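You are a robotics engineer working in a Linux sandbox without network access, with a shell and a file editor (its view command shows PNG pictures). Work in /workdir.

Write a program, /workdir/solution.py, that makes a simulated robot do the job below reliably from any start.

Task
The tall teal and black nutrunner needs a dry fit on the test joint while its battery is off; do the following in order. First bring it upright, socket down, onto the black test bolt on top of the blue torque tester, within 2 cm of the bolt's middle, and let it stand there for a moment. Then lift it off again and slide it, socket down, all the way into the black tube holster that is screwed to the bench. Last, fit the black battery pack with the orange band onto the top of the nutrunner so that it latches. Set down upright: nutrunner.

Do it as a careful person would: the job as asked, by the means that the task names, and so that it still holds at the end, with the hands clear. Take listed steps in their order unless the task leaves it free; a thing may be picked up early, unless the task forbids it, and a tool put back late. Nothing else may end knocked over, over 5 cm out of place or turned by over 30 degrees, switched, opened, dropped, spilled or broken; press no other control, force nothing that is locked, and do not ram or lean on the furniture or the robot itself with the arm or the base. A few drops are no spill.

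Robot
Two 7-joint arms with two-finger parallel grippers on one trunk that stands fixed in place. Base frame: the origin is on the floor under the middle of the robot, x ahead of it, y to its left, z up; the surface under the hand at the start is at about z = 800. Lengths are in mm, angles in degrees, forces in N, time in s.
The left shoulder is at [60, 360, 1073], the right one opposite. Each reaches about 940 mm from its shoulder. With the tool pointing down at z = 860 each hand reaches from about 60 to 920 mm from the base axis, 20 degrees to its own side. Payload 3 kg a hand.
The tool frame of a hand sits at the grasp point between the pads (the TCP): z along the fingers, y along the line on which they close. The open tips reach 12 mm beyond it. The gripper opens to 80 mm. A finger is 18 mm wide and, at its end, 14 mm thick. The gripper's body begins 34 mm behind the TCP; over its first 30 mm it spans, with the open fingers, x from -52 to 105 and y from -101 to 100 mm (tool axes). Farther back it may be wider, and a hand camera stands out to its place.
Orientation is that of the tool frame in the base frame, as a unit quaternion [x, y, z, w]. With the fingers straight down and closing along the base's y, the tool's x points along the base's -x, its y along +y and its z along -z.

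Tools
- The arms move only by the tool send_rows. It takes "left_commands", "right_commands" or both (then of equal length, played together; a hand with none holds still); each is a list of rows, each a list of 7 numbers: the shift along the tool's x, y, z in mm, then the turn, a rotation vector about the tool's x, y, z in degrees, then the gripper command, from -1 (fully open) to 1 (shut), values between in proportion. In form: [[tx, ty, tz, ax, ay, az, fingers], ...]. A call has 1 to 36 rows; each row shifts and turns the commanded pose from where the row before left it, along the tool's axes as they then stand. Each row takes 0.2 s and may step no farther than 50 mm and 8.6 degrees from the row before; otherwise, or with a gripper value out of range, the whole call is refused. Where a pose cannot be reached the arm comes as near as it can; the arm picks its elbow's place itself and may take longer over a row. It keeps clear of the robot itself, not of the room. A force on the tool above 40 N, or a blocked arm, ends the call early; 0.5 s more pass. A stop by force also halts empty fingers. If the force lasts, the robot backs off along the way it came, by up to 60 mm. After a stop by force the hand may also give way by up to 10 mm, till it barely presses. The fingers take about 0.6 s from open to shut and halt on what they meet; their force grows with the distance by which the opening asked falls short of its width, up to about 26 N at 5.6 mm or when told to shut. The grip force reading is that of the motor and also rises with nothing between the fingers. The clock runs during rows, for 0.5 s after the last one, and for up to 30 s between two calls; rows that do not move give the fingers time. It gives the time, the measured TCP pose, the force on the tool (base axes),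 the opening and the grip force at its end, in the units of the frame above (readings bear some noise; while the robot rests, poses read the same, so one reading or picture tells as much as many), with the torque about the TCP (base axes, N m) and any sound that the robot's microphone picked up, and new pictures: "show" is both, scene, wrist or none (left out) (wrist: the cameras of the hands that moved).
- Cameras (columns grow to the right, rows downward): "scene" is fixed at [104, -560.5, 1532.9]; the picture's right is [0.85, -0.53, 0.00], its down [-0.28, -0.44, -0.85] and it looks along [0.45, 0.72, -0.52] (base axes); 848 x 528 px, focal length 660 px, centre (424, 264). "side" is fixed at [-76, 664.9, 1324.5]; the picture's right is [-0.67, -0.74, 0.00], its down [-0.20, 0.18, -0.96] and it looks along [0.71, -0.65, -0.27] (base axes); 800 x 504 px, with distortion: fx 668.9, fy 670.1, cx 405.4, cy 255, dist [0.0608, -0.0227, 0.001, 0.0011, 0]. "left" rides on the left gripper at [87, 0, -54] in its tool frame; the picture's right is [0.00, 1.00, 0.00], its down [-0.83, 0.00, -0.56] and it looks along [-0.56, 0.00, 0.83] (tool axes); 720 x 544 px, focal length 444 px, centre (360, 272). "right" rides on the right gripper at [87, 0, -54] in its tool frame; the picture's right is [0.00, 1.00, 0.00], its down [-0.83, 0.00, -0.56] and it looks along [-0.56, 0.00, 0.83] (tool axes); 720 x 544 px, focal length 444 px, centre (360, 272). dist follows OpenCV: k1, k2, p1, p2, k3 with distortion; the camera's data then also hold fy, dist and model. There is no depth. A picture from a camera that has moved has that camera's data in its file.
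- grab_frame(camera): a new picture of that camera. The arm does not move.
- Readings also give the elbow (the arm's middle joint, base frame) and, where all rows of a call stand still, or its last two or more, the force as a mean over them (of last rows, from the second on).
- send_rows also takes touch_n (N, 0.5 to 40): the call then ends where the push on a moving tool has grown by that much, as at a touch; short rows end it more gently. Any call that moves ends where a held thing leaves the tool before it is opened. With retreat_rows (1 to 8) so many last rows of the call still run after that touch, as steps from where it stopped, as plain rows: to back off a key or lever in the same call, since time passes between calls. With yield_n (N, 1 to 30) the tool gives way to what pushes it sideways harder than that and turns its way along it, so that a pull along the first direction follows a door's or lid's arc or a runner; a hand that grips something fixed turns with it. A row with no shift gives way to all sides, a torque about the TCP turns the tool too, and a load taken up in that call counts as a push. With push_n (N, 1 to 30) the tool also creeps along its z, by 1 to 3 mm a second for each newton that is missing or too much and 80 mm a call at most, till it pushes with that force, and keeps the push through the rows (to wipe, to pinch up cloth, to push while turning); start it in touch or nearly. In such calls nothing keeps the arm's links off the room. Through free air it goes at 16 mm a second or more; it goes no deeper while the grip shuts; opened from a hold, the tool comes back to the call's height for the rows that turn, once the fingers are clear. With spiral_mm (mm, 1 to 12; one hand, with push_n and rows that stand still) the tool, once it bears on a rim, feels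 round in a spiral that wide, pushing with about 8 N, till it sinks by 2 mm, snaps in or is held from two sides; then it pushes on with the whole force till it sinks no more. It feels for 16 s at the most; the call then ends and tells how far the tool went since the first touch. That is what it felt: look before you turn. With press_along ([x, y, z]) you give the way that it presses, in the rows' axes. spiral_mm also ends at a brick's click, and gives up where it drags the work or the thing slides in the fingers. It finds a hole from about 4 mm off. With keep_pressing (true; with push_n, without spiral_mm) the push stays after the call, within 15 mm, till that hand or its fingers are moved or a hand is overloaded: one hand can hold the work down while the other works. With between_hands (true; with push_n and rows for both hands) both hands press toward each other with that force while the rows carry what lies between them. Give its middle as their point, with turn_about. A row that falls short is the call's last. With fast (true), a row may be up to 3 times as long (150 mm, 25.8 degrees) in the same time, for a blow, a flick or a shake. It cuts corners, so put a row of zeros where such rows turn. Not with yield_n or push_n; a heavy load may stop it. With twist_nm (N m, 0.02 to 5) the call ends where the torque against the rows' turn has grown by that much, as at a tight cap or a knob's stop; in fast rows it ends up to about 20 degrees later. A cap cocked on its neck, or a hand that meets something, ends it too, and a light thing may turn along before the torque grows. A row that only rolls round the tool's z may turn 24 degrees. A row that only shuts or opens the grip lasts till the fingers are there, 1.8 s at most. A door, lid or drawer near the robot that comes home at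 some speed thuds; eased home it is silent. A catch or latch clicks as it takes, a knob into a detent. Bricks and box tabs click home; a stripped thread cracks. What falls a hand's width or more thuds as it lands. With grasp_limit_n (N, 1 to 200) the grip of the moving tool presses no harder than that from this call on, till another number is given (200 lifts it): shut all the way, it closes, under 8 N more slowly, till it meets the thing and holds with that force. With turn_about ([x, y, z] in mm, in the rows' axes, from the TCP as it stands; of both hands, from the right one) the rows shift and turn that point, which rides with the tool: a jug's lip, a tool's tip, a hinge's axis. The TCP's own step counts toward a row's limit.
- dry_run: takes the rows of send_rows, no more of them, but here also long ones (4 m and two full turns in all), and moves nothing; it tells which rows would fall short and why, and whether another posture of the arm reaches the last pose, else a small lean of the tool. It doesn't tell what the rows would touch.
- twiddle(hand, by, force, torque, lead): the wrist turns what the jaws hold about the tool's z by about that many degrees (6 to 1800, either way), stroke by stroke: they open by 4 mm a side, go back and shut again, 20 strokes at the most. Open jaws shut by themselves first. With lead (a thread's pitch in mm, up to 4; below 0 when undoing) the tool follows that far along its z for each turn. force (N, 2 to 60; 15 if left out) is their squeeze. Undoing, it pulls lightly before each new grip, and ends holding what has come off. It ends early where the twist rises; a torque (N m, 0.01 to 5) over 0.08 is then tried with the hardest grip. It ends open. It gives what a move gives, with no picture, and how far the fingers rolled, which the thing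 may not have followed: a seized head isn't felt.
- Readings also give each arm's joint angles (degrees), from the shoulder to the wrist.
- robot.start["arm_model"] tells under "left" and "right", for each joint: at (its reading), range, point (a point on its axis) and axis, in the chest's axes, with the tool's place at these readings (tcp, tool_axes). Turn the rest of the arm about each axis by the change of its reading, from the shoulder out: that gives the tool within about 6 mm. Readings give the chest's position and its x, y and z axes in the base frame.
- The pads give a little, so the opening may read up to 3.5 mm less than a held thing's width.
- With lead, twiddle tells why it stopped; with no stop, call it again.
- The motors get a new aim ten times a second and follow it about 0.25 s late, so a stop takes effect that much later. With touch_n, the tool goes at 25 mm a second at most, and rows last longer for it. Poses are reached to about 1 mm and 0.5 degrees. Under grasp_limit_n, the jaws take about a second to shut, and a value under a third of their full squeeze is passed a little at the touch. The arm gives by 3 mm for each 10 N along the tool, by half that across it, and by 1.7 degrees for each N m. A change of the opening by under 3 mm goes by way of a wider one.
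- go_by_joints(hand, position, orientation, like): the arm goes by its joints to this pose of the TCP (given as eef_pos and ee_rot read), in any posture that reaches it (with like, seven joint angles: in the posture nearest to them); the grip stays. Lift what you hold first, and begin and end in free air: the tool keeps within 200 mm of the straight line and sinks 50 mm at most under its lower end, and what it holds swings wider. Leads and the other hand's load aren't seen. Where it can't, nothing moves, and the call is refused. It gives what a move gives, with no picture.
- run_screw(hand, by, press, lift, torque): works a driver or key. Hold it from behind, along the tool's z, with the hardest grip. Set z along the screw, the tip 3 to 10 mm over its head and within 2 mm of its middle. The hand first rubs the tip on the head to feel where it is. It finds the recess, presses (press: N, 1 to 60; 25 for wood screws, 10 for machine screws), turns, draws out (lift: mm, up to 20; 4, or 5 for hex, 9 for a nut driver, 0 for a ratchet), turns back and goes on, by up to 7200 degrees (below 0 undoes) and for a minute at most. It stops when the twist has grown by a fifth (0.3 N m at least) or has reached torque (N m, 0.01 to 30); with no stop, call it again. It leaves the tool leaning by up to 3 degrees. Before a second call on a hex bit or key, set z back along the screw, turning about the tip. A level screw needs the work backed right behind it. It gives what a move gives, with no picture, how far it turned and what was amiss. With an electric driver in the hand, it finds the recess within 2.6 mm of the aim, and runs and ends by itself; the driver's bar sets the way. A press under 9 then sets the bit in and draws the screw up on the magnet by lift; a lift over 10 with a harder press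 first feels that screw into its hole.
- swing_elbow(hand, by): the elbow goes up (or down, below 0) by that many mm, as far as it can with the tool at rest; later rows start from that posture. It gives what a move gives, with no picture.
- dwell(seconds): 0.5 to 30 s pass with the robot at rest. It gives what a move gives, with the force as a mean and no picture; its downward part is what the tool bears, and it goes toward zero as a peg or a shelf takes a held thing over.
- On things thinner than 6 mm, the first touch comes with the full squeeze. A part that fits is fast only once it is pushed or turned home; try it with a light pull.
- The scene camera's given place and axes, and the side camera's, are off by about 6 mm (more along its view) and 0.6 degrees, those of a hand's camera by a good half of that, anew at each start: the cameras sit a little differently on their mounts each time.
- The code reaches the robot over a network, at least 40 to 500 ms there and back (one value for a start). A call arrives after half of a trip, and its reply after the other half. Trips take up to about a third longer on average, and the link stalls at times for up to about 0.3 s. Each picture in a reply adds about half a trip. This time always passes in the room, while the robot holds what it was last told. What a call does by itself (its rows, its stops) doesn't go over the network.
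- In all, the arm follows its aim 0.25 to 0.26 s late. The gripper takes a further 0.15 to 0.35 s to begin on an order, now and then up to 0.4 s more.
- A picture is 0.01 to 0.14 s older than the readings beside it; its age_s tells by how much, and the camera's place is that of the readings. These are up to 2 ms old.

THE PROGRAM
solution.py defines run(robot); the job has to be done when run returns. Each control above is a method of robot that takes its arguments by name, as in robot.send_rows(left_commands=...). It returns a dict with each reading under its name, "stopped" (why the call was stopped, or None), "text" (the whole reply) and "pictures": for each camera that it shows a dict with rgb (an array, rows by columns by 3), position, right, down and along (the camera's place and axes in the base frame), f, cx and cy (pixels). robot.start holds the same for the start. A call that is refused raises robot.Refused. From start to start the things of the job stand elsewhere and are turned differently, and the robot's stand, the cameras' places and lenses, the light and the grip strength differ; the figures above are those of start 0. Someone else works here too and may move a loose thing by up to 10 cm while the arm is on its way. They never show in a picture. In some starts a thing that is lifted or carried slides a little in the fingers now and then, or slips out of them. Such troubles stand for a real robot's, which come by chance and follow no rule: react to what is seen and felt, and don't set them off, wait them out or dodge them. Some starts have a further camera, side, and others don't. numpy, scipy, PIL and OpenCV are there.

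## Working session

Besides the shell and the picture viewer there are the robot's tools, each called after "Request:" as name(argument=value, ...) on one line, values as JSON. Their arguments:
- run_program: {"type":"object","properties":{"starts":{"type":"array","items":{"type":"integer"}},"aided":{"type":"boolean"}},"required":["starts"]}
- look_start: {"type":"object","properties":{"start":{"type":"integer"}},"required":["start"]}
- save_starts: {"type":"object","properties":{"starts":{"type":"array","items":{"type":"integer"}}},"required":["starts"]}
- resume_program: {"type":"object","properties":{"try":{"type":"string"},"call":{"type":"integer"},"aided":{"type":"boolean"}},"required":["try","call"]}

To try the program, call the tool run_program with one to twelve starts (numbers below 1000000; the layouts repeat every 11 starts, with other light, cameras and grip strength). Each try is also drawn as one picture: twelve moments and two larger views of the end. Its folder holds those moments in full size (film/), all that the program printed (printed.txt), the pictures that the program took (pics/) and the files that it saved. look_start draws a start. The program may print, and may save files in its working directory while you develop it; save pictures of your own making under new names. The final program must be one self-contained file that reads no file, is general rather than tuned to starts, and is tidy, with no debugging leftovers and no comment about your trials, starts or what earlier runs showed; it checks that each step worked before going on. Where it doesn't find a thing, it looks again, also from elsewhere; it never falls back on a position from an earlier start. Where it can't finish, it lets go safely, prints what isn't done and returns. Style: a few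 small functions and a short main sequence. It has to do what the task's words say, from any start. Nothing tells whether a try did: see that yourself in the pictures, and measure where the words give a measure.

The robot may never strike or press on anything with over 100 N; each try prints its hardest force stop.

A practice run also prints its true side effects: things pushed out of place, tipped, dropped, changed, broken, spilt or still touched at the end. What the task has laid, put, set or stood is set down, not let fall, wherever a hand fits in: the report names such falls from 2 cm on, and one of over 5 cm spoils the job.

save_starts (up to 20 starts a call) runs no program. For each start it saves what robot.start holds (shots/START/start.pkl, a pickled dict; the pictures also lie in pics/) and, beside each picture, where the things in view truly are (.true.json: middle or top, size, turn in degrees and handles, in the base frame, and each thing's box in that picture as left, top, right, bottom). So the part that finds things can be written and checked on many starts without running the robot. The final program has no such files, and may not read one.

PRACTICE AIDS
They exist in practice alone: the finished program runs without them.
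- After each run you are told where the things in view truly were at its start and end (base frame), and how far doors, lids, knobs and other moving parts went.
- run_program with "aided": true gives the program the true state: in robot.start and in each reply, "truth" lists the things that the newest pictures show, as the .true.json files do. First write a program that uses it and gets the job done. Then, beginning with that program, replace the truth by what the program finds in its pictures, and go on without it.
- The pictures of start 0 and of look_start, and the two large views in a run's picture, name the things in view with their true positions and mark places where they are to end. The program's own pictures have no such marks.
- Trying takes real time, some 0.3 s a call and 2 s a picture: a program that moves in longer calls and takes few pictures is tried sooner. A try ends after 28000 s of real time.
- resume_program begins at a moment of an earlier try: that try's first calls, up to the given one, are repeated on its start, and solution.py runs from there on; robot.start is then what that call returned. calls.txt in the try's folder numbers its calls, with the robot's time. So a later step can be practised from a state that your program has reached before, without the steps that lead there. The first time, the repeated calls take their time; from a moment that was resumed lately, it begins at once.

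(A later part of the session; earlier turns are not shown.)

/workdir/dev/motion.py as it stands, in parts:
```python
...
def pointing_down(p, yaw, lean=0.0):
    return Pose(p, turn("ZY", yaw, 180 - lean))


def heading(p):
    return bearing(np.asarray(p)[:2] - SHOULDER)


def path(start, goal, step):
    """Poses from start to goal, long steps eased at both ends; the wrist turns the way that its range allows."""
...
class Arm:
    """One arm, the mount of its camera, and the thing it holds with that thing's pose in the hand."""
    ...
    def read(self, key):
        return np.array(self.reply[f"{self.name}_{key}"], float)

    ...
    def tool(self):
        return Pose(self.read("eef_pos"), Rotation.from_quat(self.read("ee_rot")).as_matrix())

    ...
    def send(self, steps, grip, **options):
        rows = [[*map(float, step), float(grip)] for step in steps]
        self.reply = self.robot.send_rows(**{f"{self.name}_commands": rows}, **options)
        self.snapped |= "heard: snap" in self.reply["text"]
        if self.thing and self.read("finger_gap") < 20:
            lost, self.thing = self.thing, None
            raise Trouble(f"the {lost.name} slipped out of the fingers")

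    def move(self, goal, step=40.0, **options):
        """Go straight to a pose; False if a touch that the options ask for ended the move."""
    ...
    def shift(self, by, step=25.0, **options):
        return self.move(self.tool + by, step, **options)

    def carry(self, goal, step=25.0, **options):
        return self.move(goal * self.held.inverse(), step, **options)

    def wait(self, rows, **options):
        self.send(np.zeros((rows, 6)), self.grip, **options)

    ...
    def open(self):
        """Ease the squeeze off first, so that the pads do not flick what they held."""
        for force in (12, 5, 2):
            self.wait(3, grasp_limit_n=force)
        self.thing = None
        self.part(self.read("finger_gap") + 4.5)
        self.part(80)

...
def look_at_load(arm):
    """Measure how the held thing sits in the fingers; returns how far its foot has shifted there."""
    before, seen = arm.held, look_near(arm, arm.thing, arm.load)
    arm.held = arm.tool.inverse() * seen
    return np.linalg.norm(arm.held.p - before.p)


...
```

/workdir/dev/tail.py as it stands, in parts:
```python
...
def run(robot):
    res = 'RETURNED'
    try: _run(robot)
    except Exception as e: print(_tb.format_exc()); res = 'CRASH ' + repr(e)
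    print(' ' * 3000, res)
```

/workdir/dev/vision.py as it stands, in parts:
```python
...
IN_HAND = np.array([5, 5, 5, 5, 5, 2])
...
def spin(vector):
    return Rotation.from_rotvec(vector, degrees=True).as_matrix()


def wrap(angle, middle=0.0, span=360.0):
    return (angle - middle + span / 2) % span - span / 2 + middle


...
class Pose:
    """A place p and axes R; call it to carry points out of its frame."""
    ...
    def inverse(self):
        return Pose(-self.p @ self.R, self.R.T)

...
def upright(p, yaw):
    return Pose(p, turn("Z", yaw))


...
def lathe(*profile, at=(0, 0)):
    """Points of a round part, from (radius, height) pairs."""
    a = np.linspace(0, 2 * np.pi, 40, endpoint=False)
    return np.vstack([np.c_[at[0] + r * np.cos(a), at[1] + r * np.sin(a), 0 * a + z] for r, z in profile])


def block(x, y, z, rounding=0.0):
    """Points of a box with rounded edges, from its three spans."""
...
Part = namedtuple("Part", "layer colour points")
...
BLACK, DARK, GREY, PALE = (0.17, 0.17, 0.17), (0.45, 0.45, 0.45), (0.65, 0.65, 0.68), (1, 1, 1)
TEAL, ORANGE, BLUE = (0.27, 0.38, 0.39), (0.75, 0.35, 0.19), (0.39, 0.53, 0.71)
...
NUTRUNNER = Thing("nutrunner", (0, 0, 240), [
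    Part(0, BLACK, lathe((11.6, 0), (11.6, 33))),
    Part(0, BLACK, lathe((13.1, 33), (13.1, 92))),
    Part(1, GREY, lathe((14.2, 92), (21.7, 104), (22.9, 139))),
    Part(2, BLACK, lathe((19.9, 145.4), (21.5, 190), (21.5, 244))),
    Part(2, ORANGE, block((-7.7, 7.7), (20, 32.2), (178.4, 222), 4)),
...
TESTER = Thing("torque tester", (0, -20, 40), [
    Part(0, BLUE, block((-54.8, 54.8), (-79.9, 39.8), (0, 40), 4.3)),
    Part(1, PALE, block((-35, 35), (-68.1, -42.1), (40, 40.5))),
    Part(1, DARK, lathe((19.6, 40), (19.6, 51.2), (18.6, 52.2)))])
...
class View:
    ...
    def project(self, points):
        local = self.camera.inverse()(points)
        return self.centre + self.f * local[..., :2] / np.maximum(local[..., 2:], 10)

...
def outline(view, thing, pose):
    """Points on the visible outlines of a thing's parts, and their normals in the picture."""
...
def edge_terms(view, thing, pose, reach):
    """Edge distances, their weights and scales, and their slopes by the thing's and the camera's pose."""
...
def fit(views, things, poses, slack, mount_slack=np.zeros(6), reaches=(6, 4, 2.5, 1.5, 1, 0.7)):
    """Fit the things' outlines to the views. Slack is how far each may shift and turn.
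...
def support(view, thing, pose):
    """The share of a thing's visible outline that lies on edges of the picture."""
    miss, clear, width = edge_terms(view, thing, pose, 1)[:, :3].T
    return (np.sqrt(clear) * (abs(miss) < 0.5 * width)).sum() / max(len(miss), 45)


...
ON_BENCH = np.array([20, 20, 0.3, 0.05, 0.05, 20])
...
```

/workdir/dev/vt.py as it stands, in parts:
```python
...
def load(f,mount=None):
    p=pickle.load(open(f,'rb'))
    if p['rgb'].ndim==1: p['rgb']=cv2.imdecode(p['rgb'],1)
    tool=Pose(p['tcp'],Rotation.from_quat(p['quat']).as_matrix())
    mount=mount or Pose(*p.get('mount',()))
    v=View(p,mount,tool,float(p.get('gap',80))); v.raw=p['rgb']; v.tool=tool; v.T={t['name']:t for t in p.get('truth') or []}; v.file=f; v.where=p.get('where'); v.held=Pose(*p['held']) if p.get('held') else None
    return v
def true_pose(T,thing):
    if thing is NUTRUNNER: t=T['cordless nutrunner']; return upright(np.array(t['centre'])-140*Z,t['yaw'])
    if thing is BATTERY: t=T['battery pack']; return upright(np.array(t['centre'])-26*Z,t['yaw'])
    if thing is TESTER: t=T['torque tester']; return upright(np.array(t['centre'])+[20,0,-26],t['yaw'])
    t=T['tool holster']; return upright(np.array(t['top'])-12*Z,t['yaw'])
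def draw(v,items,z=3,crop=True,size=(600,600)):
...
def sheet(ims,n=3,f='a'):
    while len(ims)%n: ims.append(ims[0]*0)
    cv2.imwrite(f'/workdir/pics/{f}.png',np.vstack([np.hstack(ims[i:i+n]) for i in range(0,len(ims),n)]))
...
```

```bash
cd /workdir; grep -B8 -A1 "^Again" runs/027_start6/printed.txt | cut -c1-220; grep -B5 -A1 "slipped" runs/023_start6/printed.txt | cut -c1-220 | head -0; grep -A3 "take/hold" runs/023_start6/printed.txt | cut -c1-250; sed -n '/holster\/look_at_load/,$p' runs/027_start1/printed.txt | grep -E "near 0|probe|STOP" | cut -c1-170 | sed 's/holster.lower_into.//' | head -70
```

```text
t 52.8 dry_fit/take/approach/move [ 488.2  -27.1 1116.1] yaw -41 F [-0.4 -0.3  0.3] M [0.0, 0.0, 0.0] gap 79.8 0.0  
   LOOK 6 t 53.9 dry_fit/take/approach | cor [490.0, -26.0, 940.0] 139.0 0 | bat [480.0, -200.0, 826.0] -90.0 0
      fit nutrunner 0.88 0.83 [489.2 -26.2 800.4] yaw 139.4 tilt 0.1
t 58.2 dry_fit/take/approach/move [ 489.5  -27.  1060.1] yaw -40 F [ 0.2  0.1 -0.2] M [0.03, 0.0, -0.02] gap 79.8 0.0  
   LOOK 7 t 59.2 dry_fit/take/approach | cor [490.0, -26.0, 940.0] 139.0 0 | bat [480.0, -200.0, 826.0] -90.0 0
      fit nutrunner 0.90 0.83 [489.2 -26.  800.4] yaw 139.0 tilt 0.1
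t 61.7 dry_fit/take/hold/wait [ 489.7  -26.8 1060.2] yaw -40 F [0.1 0.2 0.1] M [0.0, -0.03, 0.0] gap 62.0 21.1  
t 64.3 dry_fit/take/shift/move [ 489.9  -27.  1088.7] yaw -41 F [-0.1  1.5  3.7] M [-0.18, 0.14, -0.05] gap 6.1 21.3  
Again the nutrunner slipped out of the fingers
t 66.5 part/wait [ 489.3  -27.  1085.4] yaw -41 F [0.1 0.6 0.3] M [0.01, 0.03, 0.0] gap 80.0 0.1  
t 61.8 dry_fit/take/hold/wait [ 489.9  -27.8 1065.3] yaw -41 F [0.3 0.1 0. ] M [-0.01, 0.02, 0.0] gap 61.9 20.3  
t 67.0 rise/shift/move [ 487.9  -27.8 1170.4] yaw -41 F [ 0.1  0.1 -0.2] M [0.01, 0.03, 0.0] gap 0.3 15.1  
t 70.6 survey/move [ 420.5  140.5 1389.5] yaw -0 F [-0.4 -0.2  0.4] M [0.01, 0.01, 0.01] gap 0.3 15.3  
   LOOK 8 t 71.6 survey | cor [523.0, 36.0, 824.0] 155.0 86 | bat [480.0, -200.0, 826.0] -90.0 0
      near 0.88 1 [700.1 125.1 909.4] yaw -20.4 tilt 0.2 [ 24.6  -2.2 258.3]
      near 0.88 1 [720.3 268.4 905.5] yaw -98.0 tilt 0.2 [ 25.2  -0.9 259. ]
      near 0.87 1 [720.3 269.3 908. ] yaw -98.0 tilt 0.2 [ 25.3  -0.8 259. ]
t 187.3 shift/move [ 719.7  270.  1153.1] yaw -98 F [-0.6 -0.1 -8.2] M [0.03, 0.0, -0.02] gap 62.0 21.0 STOP ['stopped in row 7 (left hand): touch']
      probe [-1.3 -1.6 77.7]
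      near 0.85 1 [720.5 269.5 896.9] yaw -97.8 tilt 0.3 [ 25.5  -1.6 259.1]
t 197.4 shift/move [ 720.5  271.9 1119.2] yaw -98 F [ 0.1  0.1 -8. ] M [0.04, 0.05, -0.01] gap 62.0 21.4 STOP ['stopped in row 16 (left hand): touch']
      probe [-2.   0.6 43.7]
      near 0.78 1 [720.5 269.1 864.1] yaw -97.5 tilt 0.2 [ 25.4  -1.  259. ]
t 205.5 shift/move [ 719.3  271.1 1119.1] yaw -98 F [-0.3  0.2 -7.7] M [0.02, 0.01, 0.0] gap 62.0 20.9 STOP ['stopped in row 6 (left hand): touch']
      probe [ 0.6 -0.2 43.7]
      near 0.81 1 [720.3 269.1 864.1] yaw -98.0 tilt 0.2 [ 26.3  -1.1 258.8]
t 213.3 shift/move [ 721.   270.3 1119.3] yaw -98 F [ 0.7  0.5 -8.4] M [0.0, 0.03, 0.0] gap 62.0 21.1 STOP ['stopped in row 5 (left hand): touch']
      probe [ 1.4 -0.4 44. ]
      near 0.79 1 [718.2 269.9 863.5] yaw -97.5 tilt 0.4 [ 27.1  -1.5 258.9]
t 221.3 shift/move [ 720.8  270.9 1119.5] yaw -98 F [ 0.4  0.1 -7.2] M [0.02, -0.01, -0.01] gap 62.0 20.6 STOP ['stopped in row 5 (left hand): touch']
      probe [-0.9  0.8 44. ]
      near 0.79 1 [719.5 269.3 862.9] yaw -98.1 tilt 0.2 [ 27.7  -1.3 259. ]
t 229.3 shift/move [ 719.8  271.  1119.2] yaw -99 F [-0.4  0.2 -7.6] M [0.0, -0.01, 0.0] gap 62.0 20.8 STOP ['stopped in row 5 (left hand): touch']
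      probe [ 0.9  0.9 43.5]
      near 0.80 1 [718.5 268.8 864.1] yaw -97.5 tilt 0.2 [ 27.9  -1.7 258.8]
t 237.1 shift/move [ 721.3  270.2 1119.3] yaw -98 F [-0.4 -0.4 -8.7] M [0.12, 0.14, 0.0] gap 62.0 20.5 STOP ['stopped in row 4 (left hand): touch']
      probe [-0.4 -1.6 43.9]
      near 0.78 1 [720.7 270.  864.6] yaw -97.5 tilt 0.3 [ 29.2  -1.6 258.8]
      near 0.78 1 [720.4 270.7 864.2] yaw -98.0 tilt 0.1 [ 28.6  -0.9 258.8]
t 248.6 shift/move [ 720.4  271.6 1119.3] yaw -99 F [-0.4  1.1 -8. ] M [0.04, 0.01, 0.03] gap 62.0 21.0 STOP ['stopped in row 5 (left hand): touch']
      probe [-0.4  0.3 43.7]
      near 0.80 1 [718.5 268.5 863. ] yaw -98.0 tilt 0.1 [ 28.9  -1.1 258.7]
t 256.6 shift/move [ 719.8  270.7 1119.2] yaw -98 F [-0.3  0.3 -7.7] M [0.04, 0.0, 0.01] gap 62.0 21.1 STOP ['stopped in row 5 (left hand): touch']
      probe [-0.5 -0.3 43.8]
      near 0.78 1 [720.2 269.4 863.5] yaw -98.0 tilt 0.1 [ 29.   -1.3 258.7]
t 264.5 shift/move [ 721.4  270.9 1119.4] yaw -98 F [ 0.2 -0.2 -8.6] M [0.02, 0.02, -0.01] gap 62.0 20.5 STOP ['stopped in row 5 (left hand): touch']
      probe [ 0.7  0.4 43.9]
      near 0.79 1 [719.8 271.3 863.7] yaw -97.6 tilt 0.4 [ 29.   -1.8 259. ]
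t 272.5 shift/move [ 718.7  271.4 1119.5] yaw -98 F [-0.4  0.1 -8.9] M [0.09, -0.05, 0.0] gap 62.0 21.4 STOP ['stopped in row 5 (left hand): touch']
      probe [-1.6 -1.  43.8]
      near 0.78 1 [720.5 270.3 863.6] yaw -98.1 tilt 0.3 [ 30.1  -1.  258.8]
      near 0.79 1 [719.7 268.7 864.5] yaw -97.8 tilt 0.4 [ 31.   -1.5 258.7]
t 284.3 shift/move [ 720.5  270.5 1119.8] yaw -99 F [-0.3 -0.2 -9.7] M [0.1, 0.16, 0.03] gap 62.0 20.7 STOP ['stopped in row 5 (left hand): touch']
      probe [ 0.4 -1.8 44.2]
      near 0.79 1 [720.7 270.1 863.8] yaw -97.7 tilt 0.0 [ 31.7  -1.8 258.7]
t 292.4 shift/move [ 720.9  272.3 1119.5] yaw -99 F [ 0.2 -0.1 -8.4] M [-0.01, 0.09, 0.0] gap 62.0 20.7 STOP ['stopped in row 5 (left hand): touch']
      probe [ 1.7  1.8 43.7]
      near 0.79 1 [718.1 269.5 863.5] yaw -97.9 tilt 0.4 [ 31.1  -1.5 258.7]
t 300.4 shift/move [ 718.8  270.2 1120. ] yaw -99 F [ 0.7  0.1 -7.5] M [0.13, -0.13, 0.02] gap 62.0 20.6 STOP ['stopped in row 5 (left hand): touch']
      probe [-2.8 -1.8 44.3]
      near 0.78 1 [720.4 270.1 862.7] yaw -98.0 tilt 0.4 [ 33.3  -1.  258.7]
      near 0.78 1 [720.6 269.9 865.4] yaw -98.0 tilt 0.3 [ 32.9  -0.6 258.7]
t 312.0 shift/move [ 722.1  271.3 1120.1] yaw -98 F [-0.5  0.  -8.2] M [0.06, 0.21, -0.02] gap 62.2 21.1 STOP ['stopped in row 6 (left hand): touch']
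      probe [ 3.7 -0.  44.2]
      near 0.80 1 [718.2 269.5 864.3] yaw -98.0 tilt 0.4 [ 34.5  -2.9 258.7]
      near 0.79 1 [718.  270.8 862.7] yaw -98.0 tilt 0.2 [ 34.7  -2.7 259. ]
t 323.6 shift/move [ 719.3  272.4 1120.2] yaw -98 F [-0.1 -0.2 -7.8] M [-0.02, 0.01, -0.04] gap 62.4 20.7 STOP ['stopped in row 6 (left hand): touch']
      probe [-1.   3.1 43.8]
      near 0.79 1 [720.3 269.1 863.9] yaw -98.0 tilt 0.3 [ 36.5  -1.6 258.5]
      near 0.79 1 [720.3 269.1 863.9] yaw -97.9 tilt 0.3 [ 36.5  -1.6 258.5]
t 335.1 shift/move [ 720.4  269.2 1120.5] yaw -98 F [-0.3  0.5 -7.9] M [0.08, 0.08, 0.04] gap 62.4 21.0 STOP ['stopped in row 5 (left hand): touch']
      probe [-0.2 -2.8 44.3]
      near 0.77 1 [720.5 270.2 862.4] yaw -98.0 tilt 0.2 [ 39.6  -1.  258.4]
      near 0.77 1 [720.2 269.9 865.2] yaw -97.7 tilt 0.2 [ 38.2  -1.8 258.5]
      near 0.77 1 [720.3 269.9 865.5] yaw -97.8 tilt 0.1 [ 37.7  -1.5 258.4]
t 350.4 shift/move [ 721.4  270.9 1120.4] yaw -98 F [-1.1 -0.7 -8.3] M [0.08, 0.25, -0.03] gap 62.4 20.7 STOP ['stopped in row 5 (left hand): touch']
      probe [ 1.2  0.8 44.1]
      near 0.79 1 [718.6 268.9 863.8] yaw -97.7 tilt 0.2 [ 37.6  -2.1 258.6]
t 358.3 shift/move [ 719.1  271.8 1120. ] yaw -98 F [ 0.4  0.4 -8.9] M [0.01, -0.06, 0.03] gap 62.4 20.8 STOP ['stopped in row 5 (left hand): touch']
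      probe [-0.5  0.9 43.5]
      near 0.79 1 [720.  268.9 864.1] yaw -97.5 tilt 0.2 [ 38.1  -1.2 258.6]
      near 0.79 1 [720.3 269.1 863.9] yaw -98.0 tilt 0.2 [ 38.5  -1.4 258.4]
t 369.7 shift/move [ 721.1  269.2 1120.7] yaw -99 F [-0.1 -0.1 -8.8] M [0.17, 0.2, 0.0] gap 62.4 21.5 STOP ['stopped in row 5 (left hand): touch']
      probe [ 0.8 -3.8 44.3]
```

```bash
cd /workdir; cat > /tmp/a.py <<'E'
exec(open('/workdir/dev/vt.py').read())
ims=[]
for run,k,th in (('027_start0',5,NUTRUNNER),('027_start1',0,TESTER),('027_start10',0,TESTER),('027_start10',1,TESTER),('027_start3',8,None),('027_start6',8,None)):
    v=load(f'/workdir/runs/{run}/shot_{k:03d}.pkl')
    ims.append(draw(v,[(th,true_pose(v.T,th))] if th is NUTRUNNER else [],crop=th is NUTRUNNER,size=(640,484)))
sheet(ims)
E
python /tmp/a.py
```

```text
(no output)
```

View /workdir/pics/a.png

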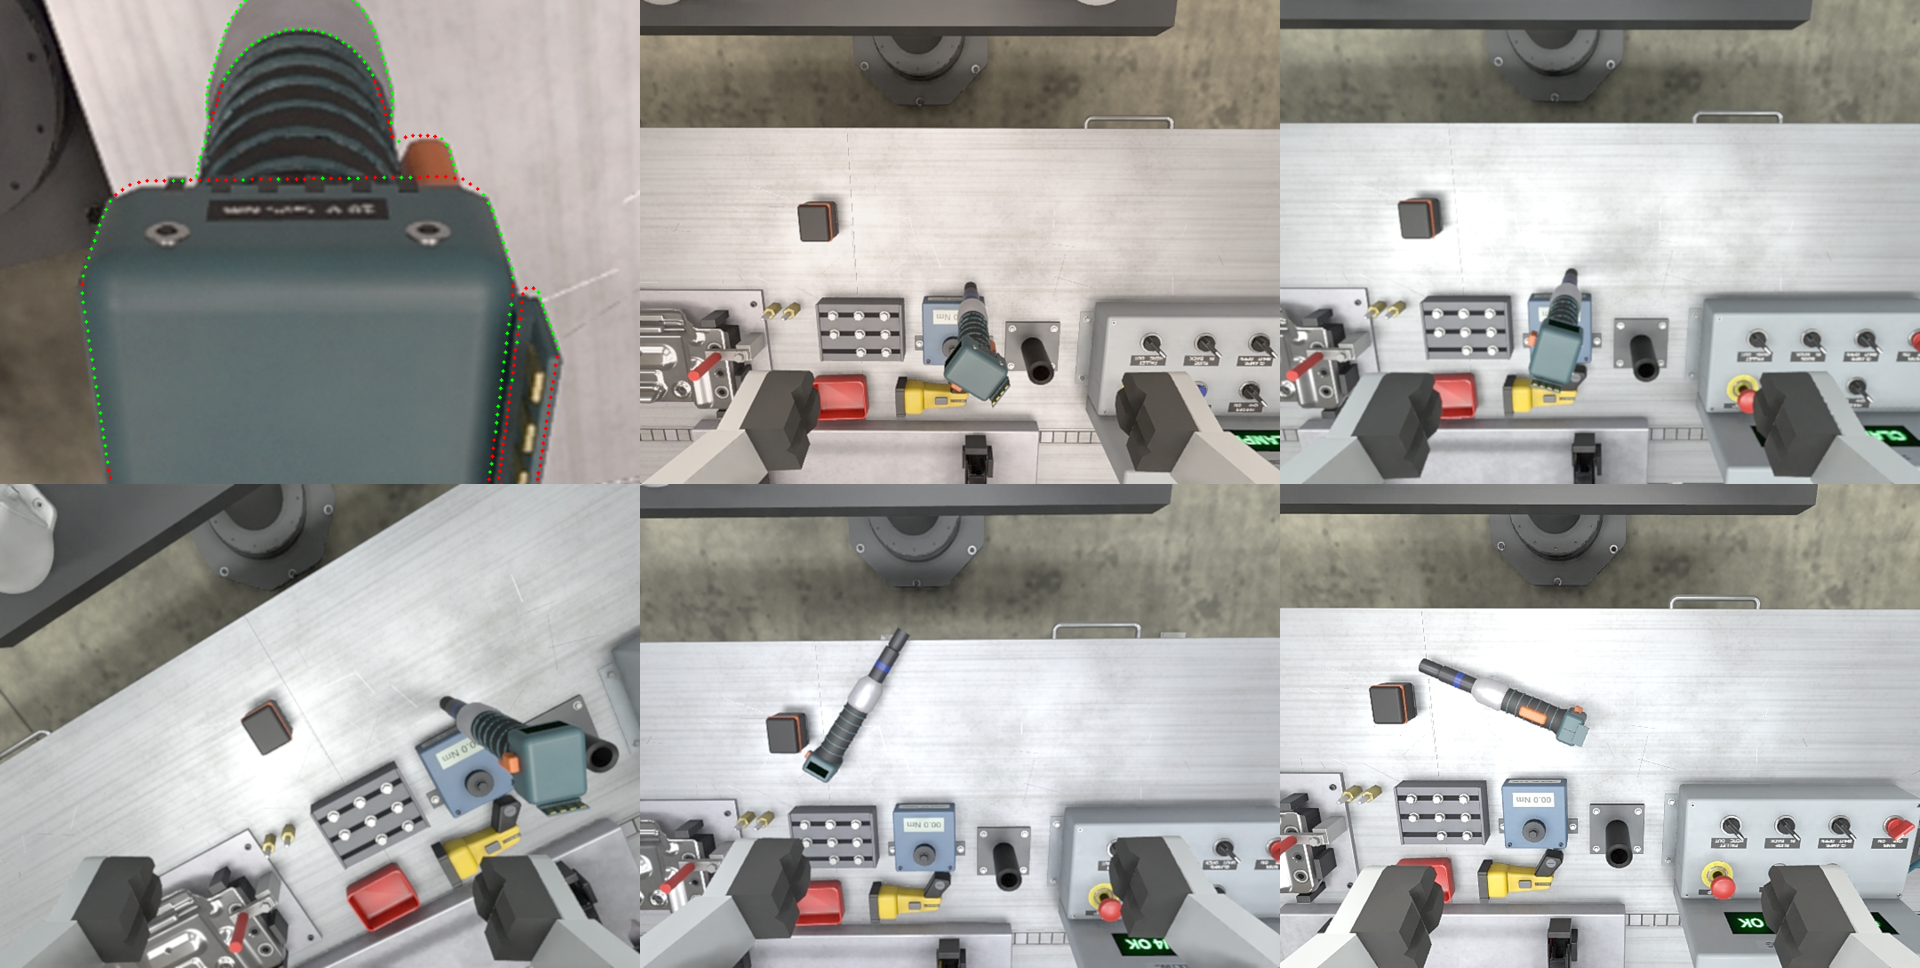

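```bash
cd /workdir; sed -n '66,84p' runs/027_start1/calls.txt | cut -c1-160; cat dev/m0.py; cat dev/x3.py; grep -n "LOOK 1[5-9] " runs/027_start1/printed.txt | cut -c1-150
```

```text
66 177.1 s send_rows
67 178.8 s send_rows
68 181.5 s send_rows
69 182.4 s send_rows
70 185.2 s send_rows
71 187.3 s send_rows
72 189.8 s send_rows
73 190.8 s send_rows
74 193.5 s send_rows
75 197.4 s send_rows
76 199.9 s send_rows
77 200.9 s send_rows
78 203.6 s send_rows
79 205.5 s send_rows
80 208.0 s send_rows
81 208.9 s send_rows
82 211.6 s send_rows
83 213.3 s send_rows
84 215.8 s send_rows

MOUNT0=([0.39637459298136407, 1.7971071469134567, 1.9740180553654247],np.array([[0.999971390333477, 0.007367034085186797, 0.0017161944298453643], [-0.007374622062188394, 0.9999628706040359, 0.004457842838927326], [-0.0016832896284420423, -0.004470371586835634, 0.9999885910918699]]))

def run(robot):
    a = Arm(robot, "left"); a.shift(-6 * Z, 1, touch_n=2)
    a.hold(NUTRUNNER, upright((489.5,-26.4,800),139.3)); a.look()
    a.shift(25 * Z, 8); a.look()
    a.shift(80 * Z); a.look()
    for k in range(3):
        a.shift((0,200,0)); a.look(); a.shift((0,-200,0)); a.look()
75:   LOOK 15 t 159.1 holster/take/approach | cor [700.0, 125.0, 995.0] -21.0 0
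78:   LOOK 16 t 164.1 holster/take/approach | cor [700.0, 125.0, 995.0] -21.0 0
83:   LOOK 17 t 173.2 holster/look_at_load/look_near | cor [701.0, 126.0, 1050.0] -21.0 0
86:   LOOK 18 t 178.8 holster/lower_into/bring/look_at_load/look_near | cor [720.0, 268.0, 1046.0] -98.0 0
89:   LOOK 19 t 182.4 holster/lower_into/bring/look_at_load/look_near | cor [720.0, 269.0, 1048.0] -98.0 0
```

```bash
cd /workdir; cat > dev/state.py <<'E'
# prints python source with the mount and held pose of a saved shot
import sys,pickle,numpy as np
p=pickle.load(open(f'/workdir/runs/{sys.argv[1]}/shot_{int(sys.argv[2]):03d}.pkl','rb'))
f=lambda q:f'Pose({q[0].tolist()}, np.array({q[1].tolist()}))' if q else 'None'
print('\nMOUNT0 =',f(p['mount'])); print('HELD0 =',f(p['held']))
E
cat > dev/x4.py <<'E'

def twist(a, amp, push, n=2):
    axis = a.tool.R.T @ Z
    rows = [np.r_[0,0,0, axis * s * amp / 3] for _ in range(n) for s in [1]*3+[-1]*6+[1]*3]
    a.send(rows, 1, push_n=push, press_along=(-axis).tolist(), turn_about=a.held.p.tolist())

def run(robot):
    a = Arm(robot, "left"); a.mount, a.held, a.thing, a.grip = MOUNT0, HELD0, NUTRUNNER, 1
    home = upright((719.8, 269.5, 815), -98)
    for k in range(12):
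        off = 1.3 * np.array([np.cos(2.4 * k), np.sin(2.4 * k)])
        a.shift((880 - a.load.p[2]) * Z, 6)
        a.carry(home + (*off, 52)); look_at_load(a); a.carry(home + (*off, 52))
        a.shift(-16 * Z, 1.5, touch_n=3)
        z0 = a.load.p[2]
        if z0 > 856:
            if k % 2: twist(a, 15, 2)
            else: a.wait(10, push_n=3, spiral_mm=4, press_along=(-a.tool.R.T @ Z).tolist())
        print('RESULT', k, 'twist' if k % 2 else 'spiral', round(z0, 1), a.load.p, look_at_load(a))
E
python dev/state.py 027_start1 20 > /tmp/st.py; cat dev/vision.py dev/motion.py /tmp/st.py dev/x4.py dev/tail.py > solution.py; sed -i "s/print(' ' \* 3000, res)/print('\\\\n' * 3000, res)/" dev/tail.py; tail -2 dev/tail.py
```

```text
    except Exception as e: print(_tb.format_exc()); res = 'CRASH ' + repr(e)
    print('\n' * 3000, res)
```

Request:
resume_program(try="027_start1", call=75, aided=true)

```text
start 1: the program ran to its end; ended at 455 s after 83 calls; force stops 0; side effects: nutrunner is still touched; picture: runs/028_start1/film.png
truly, at the start (base frame, mm): cordless nutrunner middle [606.0, 155.0, 940.0], turned -34.0 degrees; torque tester middle [680.0, 125.0, 826.0], turned -90.0 degrees; tool holster top [720.0, 270.0, 812.0], turned -90.0 degrees; direction switch middle [627.0, 134.0, 1062.0], slid to 0.0 (shut 0.0, open 12.0); nutrunner trigger middle [621.0, 177.0, 1000.0], slid to -0.0 (shut 0.0, open 6.0)
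truly, at the end (base frame, mm): cordless nutrunner middle [720.0, 270.0, 980.0], turned -99.0 degrees; torque tester middle [680.0, 125.0, 826.0], turned -90.0 degrees; tool holster top [720.0, 270.0, 812.0], turned -90.0 degrees; direction switch middle [709.0, 242.0, 1102.0], slid to 0.0 (shut 0.0, open 12.0); nutrunner trigger middle [746.0, 266.0, 1041.0], slid to -0.0 (shut 0.0, open 6.0); emergency stop button middle [770.0, 440.0, 898.0], slid to 0.0 (shut 0.0, open 8.0); test bolt middle [700.0, 125.0, 856.0], turned to 0.0 degrees (shut 0.0, open 790.0); pallet switch middle [675.0, 455.0, 882.0], turned to 0.0 degrees (shut 0.0, open 90.0); scanner trigger middle [815.0, 102.0, 834.0], slid to -0.0 (shut 0.0, open 4.0); slide switch middle [675.0, 545.0, 882.0], turned to 0.0 degrees (shut 0.0, open 90.0); barcode scanner middle [803.0, 94.0, 821.0], turned -90.0 degrees; reset button middle [765.0, 545.0, 876.0], slid to -0.0 (shut 0.0, open 4.0); flange bolt middle [715.0, 5.0, 826.0], turned 48.0 degrees; flange bolt middle [680.0, 5.0, 826.0], turned -21.0 degrees; flange bolt middle [645.0, 5.0, 826.0], turned -90.0 degrees; flange bolt middle [715.0, -40.0, 826.0], turned 71.0 degrees
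truly, parts that move: direction switch slides from 0 (shut) to 12 (open) mm: 0 at the start, 0 to 0.1 on the way, 0 at the end; nutrunner trigger slides from 0 (shut) to 6 (open) mm: -0 at the start, -0 to -0 on the way, -0 at the end; left nest clamp turns from 0 (shut) to 100 (open) degrees: 0 at the start, 0 to 0 on the way, 0 at the end; test bolt turns from 0 (shut) to 790 (open) degrees: 0 at the start, 0 to 0 on the way, 0 at the end; pallet switch turns from 0 (shut) to 90 (open) degrees: 0 at the start, 0 to 0 on the way, 0 at the end; emergency stop button slides from 0 (shut) to 8 (open) mm: 0 at the start, 0 to 0 on the way, 0 at the end; scanner trigger slides from 0 (shut) to 4 (open) mm: -0 at the start, -0 to -0 on the way, -0 at the end; slide switch turns from 0 (shut) to 90 (open) degrees: 0 at the start, 0 to 0 on the way, 0 at the end
                                                                                                                                                                                                                                                                                                                                                                                                                                                                                                                                                                                                                                                                                                                                                                                                                                                                                                                                                                                                                                                                                                                                                                                                                                                                                                                                                                                                                                                                                                                                                                                          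                                                                                                                                                                                                                                                                                                                                                                                                                                                                                                                                                                                                                                                                                                                                                                                                                                                                                                                                                                                                 RETURNED
```

```bash
cd /workdir; sed -i "s/print('\\\\n' \* 3000, res)/print(' ' * 3000, res)/" dev/tail.py; d=$(ls -d runs/* | tail -1); echo $d; grep -E "RESULT|twist|wait" $d/printed.txt | cut -c1-420
```

```text
runs/028_start1
t 220.8 wait [ 717.5  272.9 1077.5] yaw -99 F [-0.8  0.3 -7.2] M [0.1, 0.33, -0.01] gap 62.4 21.1  ['the left tool went since the first touch: [-4.3, 2.4, -41.9]']
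RESULT 0 spiral 859.1 [721.8 265.5 817.3] 5.40921739697783
t 240.0 twist [ 719.3  271.5 1110.2] yaw -99 F [-0.6  0.3 -8.2] M [0.04, 0.0, -0.02] gap 62.2 20.9  
RESULT 1 twist 859.1 [717.9 270.2 849.3] 1.388658970594529
t 264.8 wait [ 717.1  270.9 1077.6] yaw -98 F [-0.5  0.2 -7.2] M [0.02, 0.24, 0.01] gap 62.2 21.4  ['the left tool went since the first touch: [-4.0, -0.3, -42.6]']
RESULT 2 spiral 859.2 [719.7 265.4 816.6] 4.481654897500033
t 284.3 twist [ 721.9  272.3 1108.7] yaw -99 F [-1.3  0.1 -9.1] M [-0.03, 0.08, 0.0] gap 62.1 20.8  
RESULT 3 twist 858.9 [720.8 272.  845.2] 1.9340108923799677
t 309.1 wait [ 716.3  268.6 1096. ] yaw -98 F [ 0.4  0.1 -6.5] M [-0.05, -0.1, 0.03] gap 62.0 20.7 STOP ['the left tool went since the first touch: [-1.5, -2.8, -27.0]', 'stopped in row 10 (left hand): it sank and bears again, or is held from two sides; the commanded pose is now the measured one']
RESULT 4 spiral 859.2 [714.7 267.6 832.2] 5.916134432648302
t 327.8 twist [ 723.   270.2 1119.2] yaw -99 F [-1.1 -0.3 -7.3] M [0.1, 0.27, -0.03] gap 62.0 21.2  
RESULT 5 twist 859.2 [721.5 268.5 855.1] 2.4540427810757492
t 352.1 wait [ 719.7  274.4 1080.9] yaw -99 F [-0.1  0.1 -7.1] M [-0.13, 0.05, 0.02] gap 62.0 21.4  ['the left tool went since the first touch: [-1.7, 1.9, -42.6]']
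RESULT 6 spiral 859.0 [718.1 269.6 816.4] 1.567070501942469
t 371.3 twist [ 722.1  270.  1109.8] yaw -98 F [-0.1 -0.1 -9.2] M [0.03, 0.01, -0.02] gap 62.0 21.1  
RESULT 7 twist 859.2 [719.5 267.4 845.1] 2.893685739143451
t 394.0 wait [ 719.5  272.5 1081.4] yaw -99 F [-0.5  0.2 -7.6] M [0.01, -0.12, -0.01] gap 62.0 20.8  ['the left tool went since the first touch: [-1.0, 0.1, -42.7]']
RESULT 8 spiral 859.1 [720.  269.7 816.7] 1.0435986631568615
RESULT 9 twist 852.8 [719.5 269.2 852.8] 0.86963999579626
t 435.0 wait [ 718.4  274.5 1081.2] yaw -99 F [-0.6  0.7 -7. ] M [0.2, 0.17, 0.04] gap 62.0 21.1  ['the left tool went since the first touch: [-3.0, 4.8, -43.0]']
RESULT 10 spiral 859.3 [719.1 265.1 816.4] 4.704585409034848
t 454.1 twist [ 719.6  271.9 1105.4] yaw -99 F [ 0.1 -0.5 -9.6] M [0.06, 0.01, -0.02] gap 62.0 20.5  
RESULT 11 twist 859.2 [719.2 270.8 840.5] 1.1347522087247168
```

```bash
cd /workdir; cat > dev/x5.py <<'E'

def dry(a, *poses):
    P = [a.tool]
    for g in poses:
        q = path(P[-1], g, 40); P += q[3:-1:3] + [q[-1]]
    steps = [x.inverse() * y for x, y in zip(P, P[1:])]
    rows = [[*map(float, np.r_[s.p, Rotation.from_matrix(s.R).as_rotvec(degrees=True)]), -1.0] for s in steps]
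    try: return len(rows), a.robot.dry_run(left_commands=rows)["text"].replace('\n', ' ')[:330]
    except Exception as e: return repr(e)

def run(robot):
    a = Arm(robot, "left")
    a.move(pointing_down((480, 100, 1100), -30))
    for p in ((480, 0, 825), (400, 250, 825), (700, 100, 860)):
        for rel in (100, 115, 125, 134, -224, -215, -205, -190):
            print('DOWN', p, rel, dry(a, pointing_down(p, heading(p) + rel)))
    for p in ((450, 100, 960), (450, -50, 960), (500, 200, 960), (400, 50, 960)):
        for rel in (-110, -90, -70, -50, -30, 30, 60, 90):
            for lean in (90, -90):
                yaw = heading(p) + rel + (180 if lean < 0 else 0)
                print('STAND', p, rel, lean, dry(a, pointing_down(p + 100 * Z, yaw), pointing_down(p + 100 * Z, yaw, lean), pointing_down(p, yaw, lean)))
E
cat dev/vision.py dev/motion.py dev/x5.py dev/tail.py > solution.py; tail -3 runs/027_start6/calls.txt
```

```text
25 81.7 s send_rows
26 89.0 s send_rows
27 90.0 s send_rows
```

Request:
resume_program(try="027_start6", call=21, aided=true)

```text
start 6: the program ran to its end; ended at 98 s after 89 calls; force stops 0; side effects: none; picture: runs/029_start6/film.png
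truly, at the start (base frame, mm): cordless nutrunner middle [490.0, -26.0, 940.0], turned 139.0 degrees; torque tester middle [680.0, 25.0, 826.0], turned -90.0 degrees; tool holster top [720.0, 170.0, 812.0], turned -90.0 degrees; direction switch middle [471.0, -2.0, 1062.0], slid to 0.0 (shut 0.0, open 12.0); nutrunner trigger middle [472.0, -47.0, 1000.0], slid to -0.0 (shut 0.0, open 6.0); pallet switch middle [675.0, 355.0, 882.0], turned to 0.0 degrees (shut 0.0, open 90.0); test bolt middle [700.0, 25.0, 856.0], turned to 0.0 degrees (shut 0.0, open 790.0)
truly, at the end (base frame, mm): cordless nutrunner middle [471.0, -21.0, 824.0], turned 158.0 degrees; torque tester middle [680.0, 25.0, 826.0], turned -90.0 degrees; tool holster top [720.0, 170.0, 812.0], turned -90.0 degrees; nutrunner trigger middle [493.0, 32.0, 855.0], slid to -0.0 (shut 0.0, open 6.0); direction switch middle [490.0, 103.0, 826.0], slid to -0.0 (shut 0.0, open 12.0); test bolt middle [700.0, 25.0, 856.0], turned to 0.0 degrees (shut 0.0, open 790.0); flange bolt middle [645.0, -95.0, 826.0], turned -90.0 degrees; flange bolt middle [680.0, -95.0, 826.0], turned -21.0 degrees; left nest clamp middle [705.0, -370.0, 882.0], turned to 0.0 degrees (shut 0.0, open 100.0); pallet switch middle [675.0, 355.0, 882.0], turned to 0.0 degrees (shut 0.0, open 90.0); flange bolt middle [645.0, -140.0, 826.0], turned -67.0 degrees; battery pack middle [480.0, -200.0, 826.0], turned -90.0 degrees; flange bolt middle [715.0, -95.0, 826.0], turned 48.0 degrees; flange bolt middle [680.0, -140.0, 826.0], turned 2.0 degrees; alignment pin middle [645.0, -300.0, 827.0], turned -70.0 degrees; bolt tray middle [680.0, -140.0, 818.0], turned -90.0 degrees
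truly, parts that move: direction switch slides from 0 (shut) to 12 (open) mm: 0 at the start, 0 to 0 on the way, -0 at the end; nutrunner trigger slides from 0 (shut) to 6 (open) mm: -0 at the start, -0 to -0 on the way, -0 at the end; pallet switch turns from 0 (shut) to 90 (open) degrees: 0 at the start, 0 to 0 on the way, 0 at the end; test bolt turns from 0 (shut) to 790 (open) degrees: 0 at the start, 0 to 0 on the way, 0 at the end; left nest clamp turns from 0 (shut) to 100 (open) degrees: 0 at the start, 0 to 0 on the way, 0 at the end; emergency stop button slides from 0 (shut) to 8 (open) mm: 0 at the start, 0 to 0 on the way, 0 at the end; scanner trigger slides from 0 (shut) to 4 (open) mm: -0 at the start, -0 to -0 on the way, -0 at the end; slide switch turns from 0 (shut) to 90 (open) degrees: 0 at the start, 0 to 0 on the way, 0 at the end
                                                                                                                                                                                                                                                                                                                                                                                                                                                                                                                                                                                                                                                                                                                                                                                                                                                                                                                                                                                                                                                                                                                                                                                                                                                                                                                                                                                                                                                                                                                                                                                           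                                                                                                                                                                                                                                                                                                                                                                                                                                                                                                                                                                                                                                                                                                                                                                                                                                                                                                                                                                                                RETURNED
```

```bash
cd /workdir; d=$(ls -d runs/* | tail -1); echo $d; grep -E "DOWN|STAND" $d/printed.txt | sed -n '1p;4p;5p'; grep -E "DOWN|STAND" $d/printed.txt | cut -c1-100
```

```text
runs/029_start6
DOWN (480, 0, 825) 100 (5, 'every row is in reach')
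DOWN (480, 0, 825) 134 (7, 'every row is in reach')
DOWN (480, 0, 825) -224 (11, 'every row is in reach')
DOWN (480, 0, 825) 100 (5, 'every row is in reach')
DOWN (480, 0, 825) 115 (6, 'every row is in reach')
DOWN (480, 0, 825) 125 (6, 'every row is in reach')
DOWN (480, 0, 825) 134 (7, 'every row is in reach')
DOWN (480, 0, 825) -224 (11, 'every row is in reach')
DOWN (480, 0, 825) -215 (11, 'every row is in reach')
DOWN (480, 0, 825) -205 (10, 'every row is in reach')
DOWN (480, 0, 825) -190 (10, 'every row is in reach')
DOWN (400, 250, 825) 100 (6, 'every row is in reach')
DOWN (400, 250, 825) 115 (7, 'every row is in reach')
DOWN (400, 250, 825) 125 (7, 'every row is in reach')
DOWN (400, 250, 825) 134 (8, 'every row is in reach')
DOWN (400, 250, 825) -224 (10, 'every row is in reach')
DOWN (400, 250, 825) -215 (10, 'every row is in reach')
DOWN (400, 250, 825) -205 (10, 'every row is in reach')
DOWN (400, 250, 825) -190 (9, 'every row is in reach')
DOWN (700, 100, 860) 100 (6, 'every row is in reach')
DOWN (700, 100, 860) 115 (7, 'every row is in reach')
DOWN (700, 100, 860) 125 (7, 'every row is in reach')
DOWN (700, 100, 860) 134 (7, 'every row is in reach')
DOWN (700, 100, 860) -224 (10, 'every row is in reach')
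DOWN (700, 100, 860) -215 (10, 'every row is in reach')
DOWN (700, 100, 860) -205 (10, 'every row is in reach')
DOWN (700, 100, 860) -190 (9, 'every row is in reach')
STAND (450, 100, 960) -110 90 (14, 'every row is in reach')
STAND (450, 100, 960) -110 -90 (12, 'every row is in reach')
STAND (450, 100, 960) -90 90 (13, 'every row is in reach')
STAND (450, 100, 960) -90 -90 (13, 'every row is in reach')
STAND (450, 100, 960) -70 90 (13, 'every row is in reach')
STAND (450, 100, 960) -70 -90 (14, 'every row is in reach')
STAND (450, 100, 960) -50 90 (12, 'every row is in reach')
STAND (450, 100, 960) -50 -90 (15, 'every row is in reach')
STAND (450, 100, 960) -30 90 (11, 'every row is in reach')
STAND (450, 100, 960) -30 -90 (18, 'left hand would fall short: row 16, 17, 18 (row 16: joint 2, 5 a
STAND (450, 100, 960) 30 90 (11, 'left hand would fall short: row 10, 11 (row 10: joint 5, 7 at its 
STAND (450, 100, 960) 30 -90 (16, 'every row is in reach')
STAND (450, 100, 960) 60 90 (12, 'every row is in reach')
STAND (450, 100, 960) 60 -90 (15, 'every row is in reach')
STAND (450, 100, 960) 90 90 (13, 'every row is in reach')
STAND (450, 100, 960) 90 -90 (13, 'every row is in reach')
STAND (450, -50, 960) -110 90 (15, 'every row is in reach')
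STAND (450, -50, 960) -110 -90 (12, 'every row is in reach')
STAND (450, -50, 960) -90 90 (14, 'every row is in reach')
STAND (450, -50, 960) -90 -90 (13, 'every row is in reach')
STAND (450, -50, 960) -70 90 (13, 'every row is in reach')
STAND (450, -50, 960) -70 -90 (13, 'every row is in reach')
STAND (450, -50, 960) -50 90 (12, 'every row is in reach')
STAND (450, -50, 960) -50 -90 (14, 'every row is in reach')
STAND (450, -50, 960) -30 90 (12, 'every row is in reach')
STAND (450, -50, 960) -30 -90 (19, 'left hand would fall short: row 17, 18, 19 (row 17: joint 2, 5 a
STAND (450, -50, 960) 30 90 (11, 'every row is in reach')
STAND (450, -50, 960) 30 -90 (16, 'every row is in reach')
STAND (450, -50, 960) 60 90 (11, "left hand would fall short: row 9, 10, 11 (row 9: the arm would me
STAND (450, -50, 960) 60 -90 (15, 'every row is in reach')
STAND (450, -50, 960) 90 90 (13, 'every row is in reach')
STAND (450, -50, 960) 90 -90 (14, 'every row is in reach')
STAND (500, 200, 960) -110 90 (14, 'every row is in reach')
STAND (500, 200, 960) -110 -90 (13, 'every row is in reach')
STAND (500, 200, 960) -90 90 (13, 'every row is in reach')
STAND (500, 200, 960) -90 -90 (14, 'every row is in reach')
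STAND (500, 200, 960) -70 90 (12, 'every row is in reach')
STAND (500, 200, 960) -70 -90 (15, 'every row is in reach')
STAND (500, 200, 960) -50 90 (11, 'every row is in reach')
STAND (500, 200, 960) -50 -90 (15, 'every row is in reach')
STAND (500, 200, 960) -30 90 (11, 'every row is in reach')
STAND (500, 200, 960) -30 -90 (18, 'left hand would fall short: row 16, 17, 18 (row 16: joint 2, 5 a
STAND (500, 200, 960) 30 90 (11, 'every row is in reach')
STAND (500, 200, 960) 30 -90 (15, 'every row is in reach')
STAND (500, 200, 960) 60 90 (13, 'every row is in reach')
STAND (500, 200, 960) 60 -90 (14, 'every row is in reach')
STAND (500, 200, 960) 90 90 (14, 'every row is in reach')
STAND (500, 200, 960) 90 -90 (13, 'every row is in reach')
STAND (400, 50, 960) -110 90 (15, 'every row is in reach')
STAND (400, 50, 960) -110 -90 (12, 'every row is in reach')
STAND (400, 50, 960) -90 90 (14, 'every row is in reach')
STAND (400, 50, 960) -90 -90 (13, 'every row is in reach')
STAND (400, 50, 960) -70 90 (13, 'every row is in reach')
STAND (400, 50, 960) -70 -90 (14, 'every row is in reach')
STAND (400, 50, 960) -50 90 (12, 'every row is in reach')
STAND (400, 50, 960) -50 -90 (14, 'every row is in reach')
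STAND (400, 50, 960) -30 90 (11, 'every row is in reach')
STAND (400, 50, 960) -30 -90 (19, 'left hand would fall short: row 17, 18, 19 (row 17: joint 2, 5 at
STAND (400, 50, 960) 30 90 (11, 'every row is in reach')
STAND (400, 50, 960) 30 -90 (16, 'every row is in reach')
STAND (400, 50, 960) 60 90 (12, 'every row is in reach')
STAND (400, 50, 960) 60 -90 (15, 'every row is in reach')
STAND (400, 50, 960) 90 90 (13, "left hand would fall short: row 12, 13 (row 12: the arm would meet 
STAND (400, 50, 960) 90 -90 (14, 'every row is in reach')
```

```bash
cd /workdir; cat > dev/dims2.py <<'E'
exec(open('/workdir/dev/vt.py').read())
builtins.VERB=False
D=dict(sr=11.6,hr=13.1,c0=14.2,c1r=21.7,c1z=104,c2r=22.9,c2z=139,g0r=19.9,g0z=145.4,g1r=21.5,g2r=21.5,tx=7.7,ty=32.2,tz0=178.4,tz1=222,hx=24.9,hy=30.8,hy1=30.8,hz0=244.4,hrr=7.5,hr2=7.5,px=16.7,py0=32.5,py1=34.3,pz0=271.8,pz1=289.3,wx=33.5,wy0=-12.9,wy1=1,wz0=254.6,wz1=268.2)
def build(d):
    g=type('o',(),d)
    lo=block((-g.hx, g.hx), (-g.hy, g.hy1), (g.hz0, 280), g.hrr); hi=block((-g.hx, g.hx), (-g.hy, g.hy1), (g.hz0, 280), g.hr2)
    return NUTRUNNER._replace(parts=[
    Part(0, BLACK, lathe((g.sr, 0), (g.sr, 33))),
    Part(0, BLACK, lathe((g.hr, 33), (g.hr, 92))),
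    Part(1, GREY, lathe((g.c0, 92), (g.c1r, g.c1z), (g.c2r, g.c2z))),
    Part(2, BLACK, lathe((g.g0r, g.g0z), (g.g1r, 190), (g.g2r, 244))),
    Part(2, ORANGE, block((-g.tx, g.tx), (20, g.ty), (g.tz0, g.tz1), 4)),
    Part(3, TEAL, np.vstack([lo[lo[:,2]<262],hi[hi[:,2]>262]])),
    Part(3, TEAL, block((-g.px, g.px), (g.py0, g.py1), (g.pz0, g.pz1))),
    Part(3, ORANGE, block((25, g.wx), (g.wy0, g.wy1), (g.wz0, g.wz1), 2))])
V=[]
for f in sorted(glob.glob('/workdir/runs/027*/shot*.pkl')+glob.glob('/workdir/runs/023*[245]/shot*.pkl')):
    w=pickle.load(open(f,'rb'))['where']
    if w in('dry_fit/take/approach','holster/look_at_load/look_near','holster/see_nutrunner/look_near','dry_fit/see_nutrunner/look_near'):
        v=load(f); v.pose=fit([v],[NUTRUNNER],[true_pose(v.T,NUTRUNNER)],ON_BENCH if 'approach' in w else IN_HAND/3,reaches=(2,1.5,1,.7))[0][0]; V.append(v)
print(len(V),np.array([support(v,NUTRUNNER,v.pose) for v in V]))
D['py1']=35.5; D['py0']=31
keys=list(D); D0=dict(D); nk=len(keys)
for reach in (2.5,2,1.5,1.2,1,1):
    th=build(D); PERT=[build({**D,k:D[k]+.1}) for k in keys]; N=nk+6*len(V); rows=[]
    for iv,v in enumerate(V):
        po=v.pose; t=edge_terms(v,th,po,reach); P,n=outline(v,th,po); px=v.project(P); J=np.zeros((len(t),N))
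        sup=np.array([(n@v.project(po(p.points)).T).max(1) for p in th.parts]); own=abs(sup-(n*px).sum(1)).argmin(0)
        for ki in range(nk):
            for pi,p in enumerate(PERT[ki].parts):
                if p.points.shape==th.parts[pi].points.shape and np.allclose(p.points,th.parts[pi].points): continue
                s=own==pi; J[s,ki]=((n[s]@v.project(po(p.points)).T).max(1)-sup[pi,s])/.1
        J[:,nk+6*iv:][:,:6]=t[:,3:9]; rows.append(np.c_[t[:,:3],J])
    rows=np.vstack(rows); miss,clear,width=rows[:,:3].T
    sl=np.r_[np.full(nk,2.),np.tile([1,1,.2,.05,.05,1],len(V))]; sl[keys.index('py0')]=1e-3
    S=rows[:,3:]*sl; st=np.zeros(N); moved=np.r_[[(D[k]-D0[k])/2 for k in keys],np.zeros(N-nk)]
    for sc in (1,.6,.4,.3):
        W=S.T*clear/(1+((miss-S@st)/(sc*width))**2)/width**2*4
        st=np.linalg.solve(W@S+np.eye(N),W@miss-moved)
    st*=sl
    for k,d in zip(keys,st): D[k]+=d
    for iv,v in enumerate(V):
        d=st[nk+6*iv:][:6]; pv=v.pose(th.anchor); v.pose=Pose(d[:3],spin(d[3:]))*(v.pose+-pv)+pv
print({k:round(float(x),1) for k,x in D.items()})
th=build(D); s=np.array([support(v,th,v.pose) for v in V]); print(s)
print([round(wrap(v.pose.yaw-true_pose(v.T,NUTRUNNER).yaw),1) for v in V])
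sheet([draw(V[i],[(th,V[i].pose)],size=(600,600)) for i in s.argsort()[[0,2,4,6,8,10]]])
E
python dev/dims2.py | sed 's/np.float64//g'
```

```text
54 [0.83 0.87 0.88 0.88 0.85 0.67 0.87 0.84 0.87 0.86 0.89 0.73 0.78 0.85 0.85 0.87 0.87 0.75 0.59 0.6  0.76 0.77 0.83 0.87 0.81 0.8  0.86 0.84 0.86 0.88 0.82 0.87 0.89 0.82 0.87
 0.9  0.81 0.87 0.89 0.74 0.87 0.72 0.88 0.88 0.9  0.88 0.9  0.77 0.81 0.89 0.89 0.83 0.87 0.77]
{'sr': 11.7, 'hr': 13.2, 'c0': 14.2, 'c1r': 21.8, 'c1z': 104.2, 'c2r': 22.9, 'c2z': 139.3, 'g0r': 20.2, 'g0z': 146.3, 'g1r': 22.2, 'g2r': 19.4, 'tx': 7.7, 'ty': 32.2, 'tz0': 178.3, 'tz1': 221.9, 'hx': 24.8, 'hy': 30.9, 'hy1': 30.6, 'hz0': 244.5, 'hrr': 7.1, 'hr2': 7.2, 'px': 16.6, 'py0': 31.0, 'py1': 34.2, 'pz0': 271.7, 'pz1': 289.5, 'wx': 33.8, 'wy0': -13.1, 'wy1': 1.1, 'wz0': 254.9, 'wz1': 268.4}
[0.88 0.87 0.9  0.85 0.86 0.72 0.9  0.9  0.89 0.86 0.89 0.8  0.85 0.86 0.91 0.84 0.9  0.81 0.84 0.85 0.87 0.91 0.83 0.87 0.79 0.84 0.82 0.87 0.82 0.91 0.88 0.87 0.91 0.88 0.9
 0.93 0.85 0.87 0.89 0.77 0.88 0.73 0.91 0.89 0.9  0.87 0.91 0.79 0.87 0.88 0.9  0.82 0.88 0.75]
[(-0.5), (-0.6), (-0.6), (0.2), (0.2), (0.3), (-0.2), (-0.3), (-0.5), (-0.4), (-0.3), (0.1), (-0.3), (-0.4), (-0.6), (-0.5), (-0.5), (-0.2), (-0.4), (-0.5), (-0.2), (-0.3), (-0.0), (0.1), (-0.0), (0.6), (0.3), (0.6), (0.2), (0.7), (0.1), (0.1), (-0.0), (0.3), (0.3), (0.0), (0.2), (0.1), (0.4), (0.0), (0.3), (0.3), (-0.1), (-0.2), (-0.4), (0.2), (0.1), (0.2), (-0.3), (-0.3), (-0.6), (0.3), (0.5), (-0.1)]
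```

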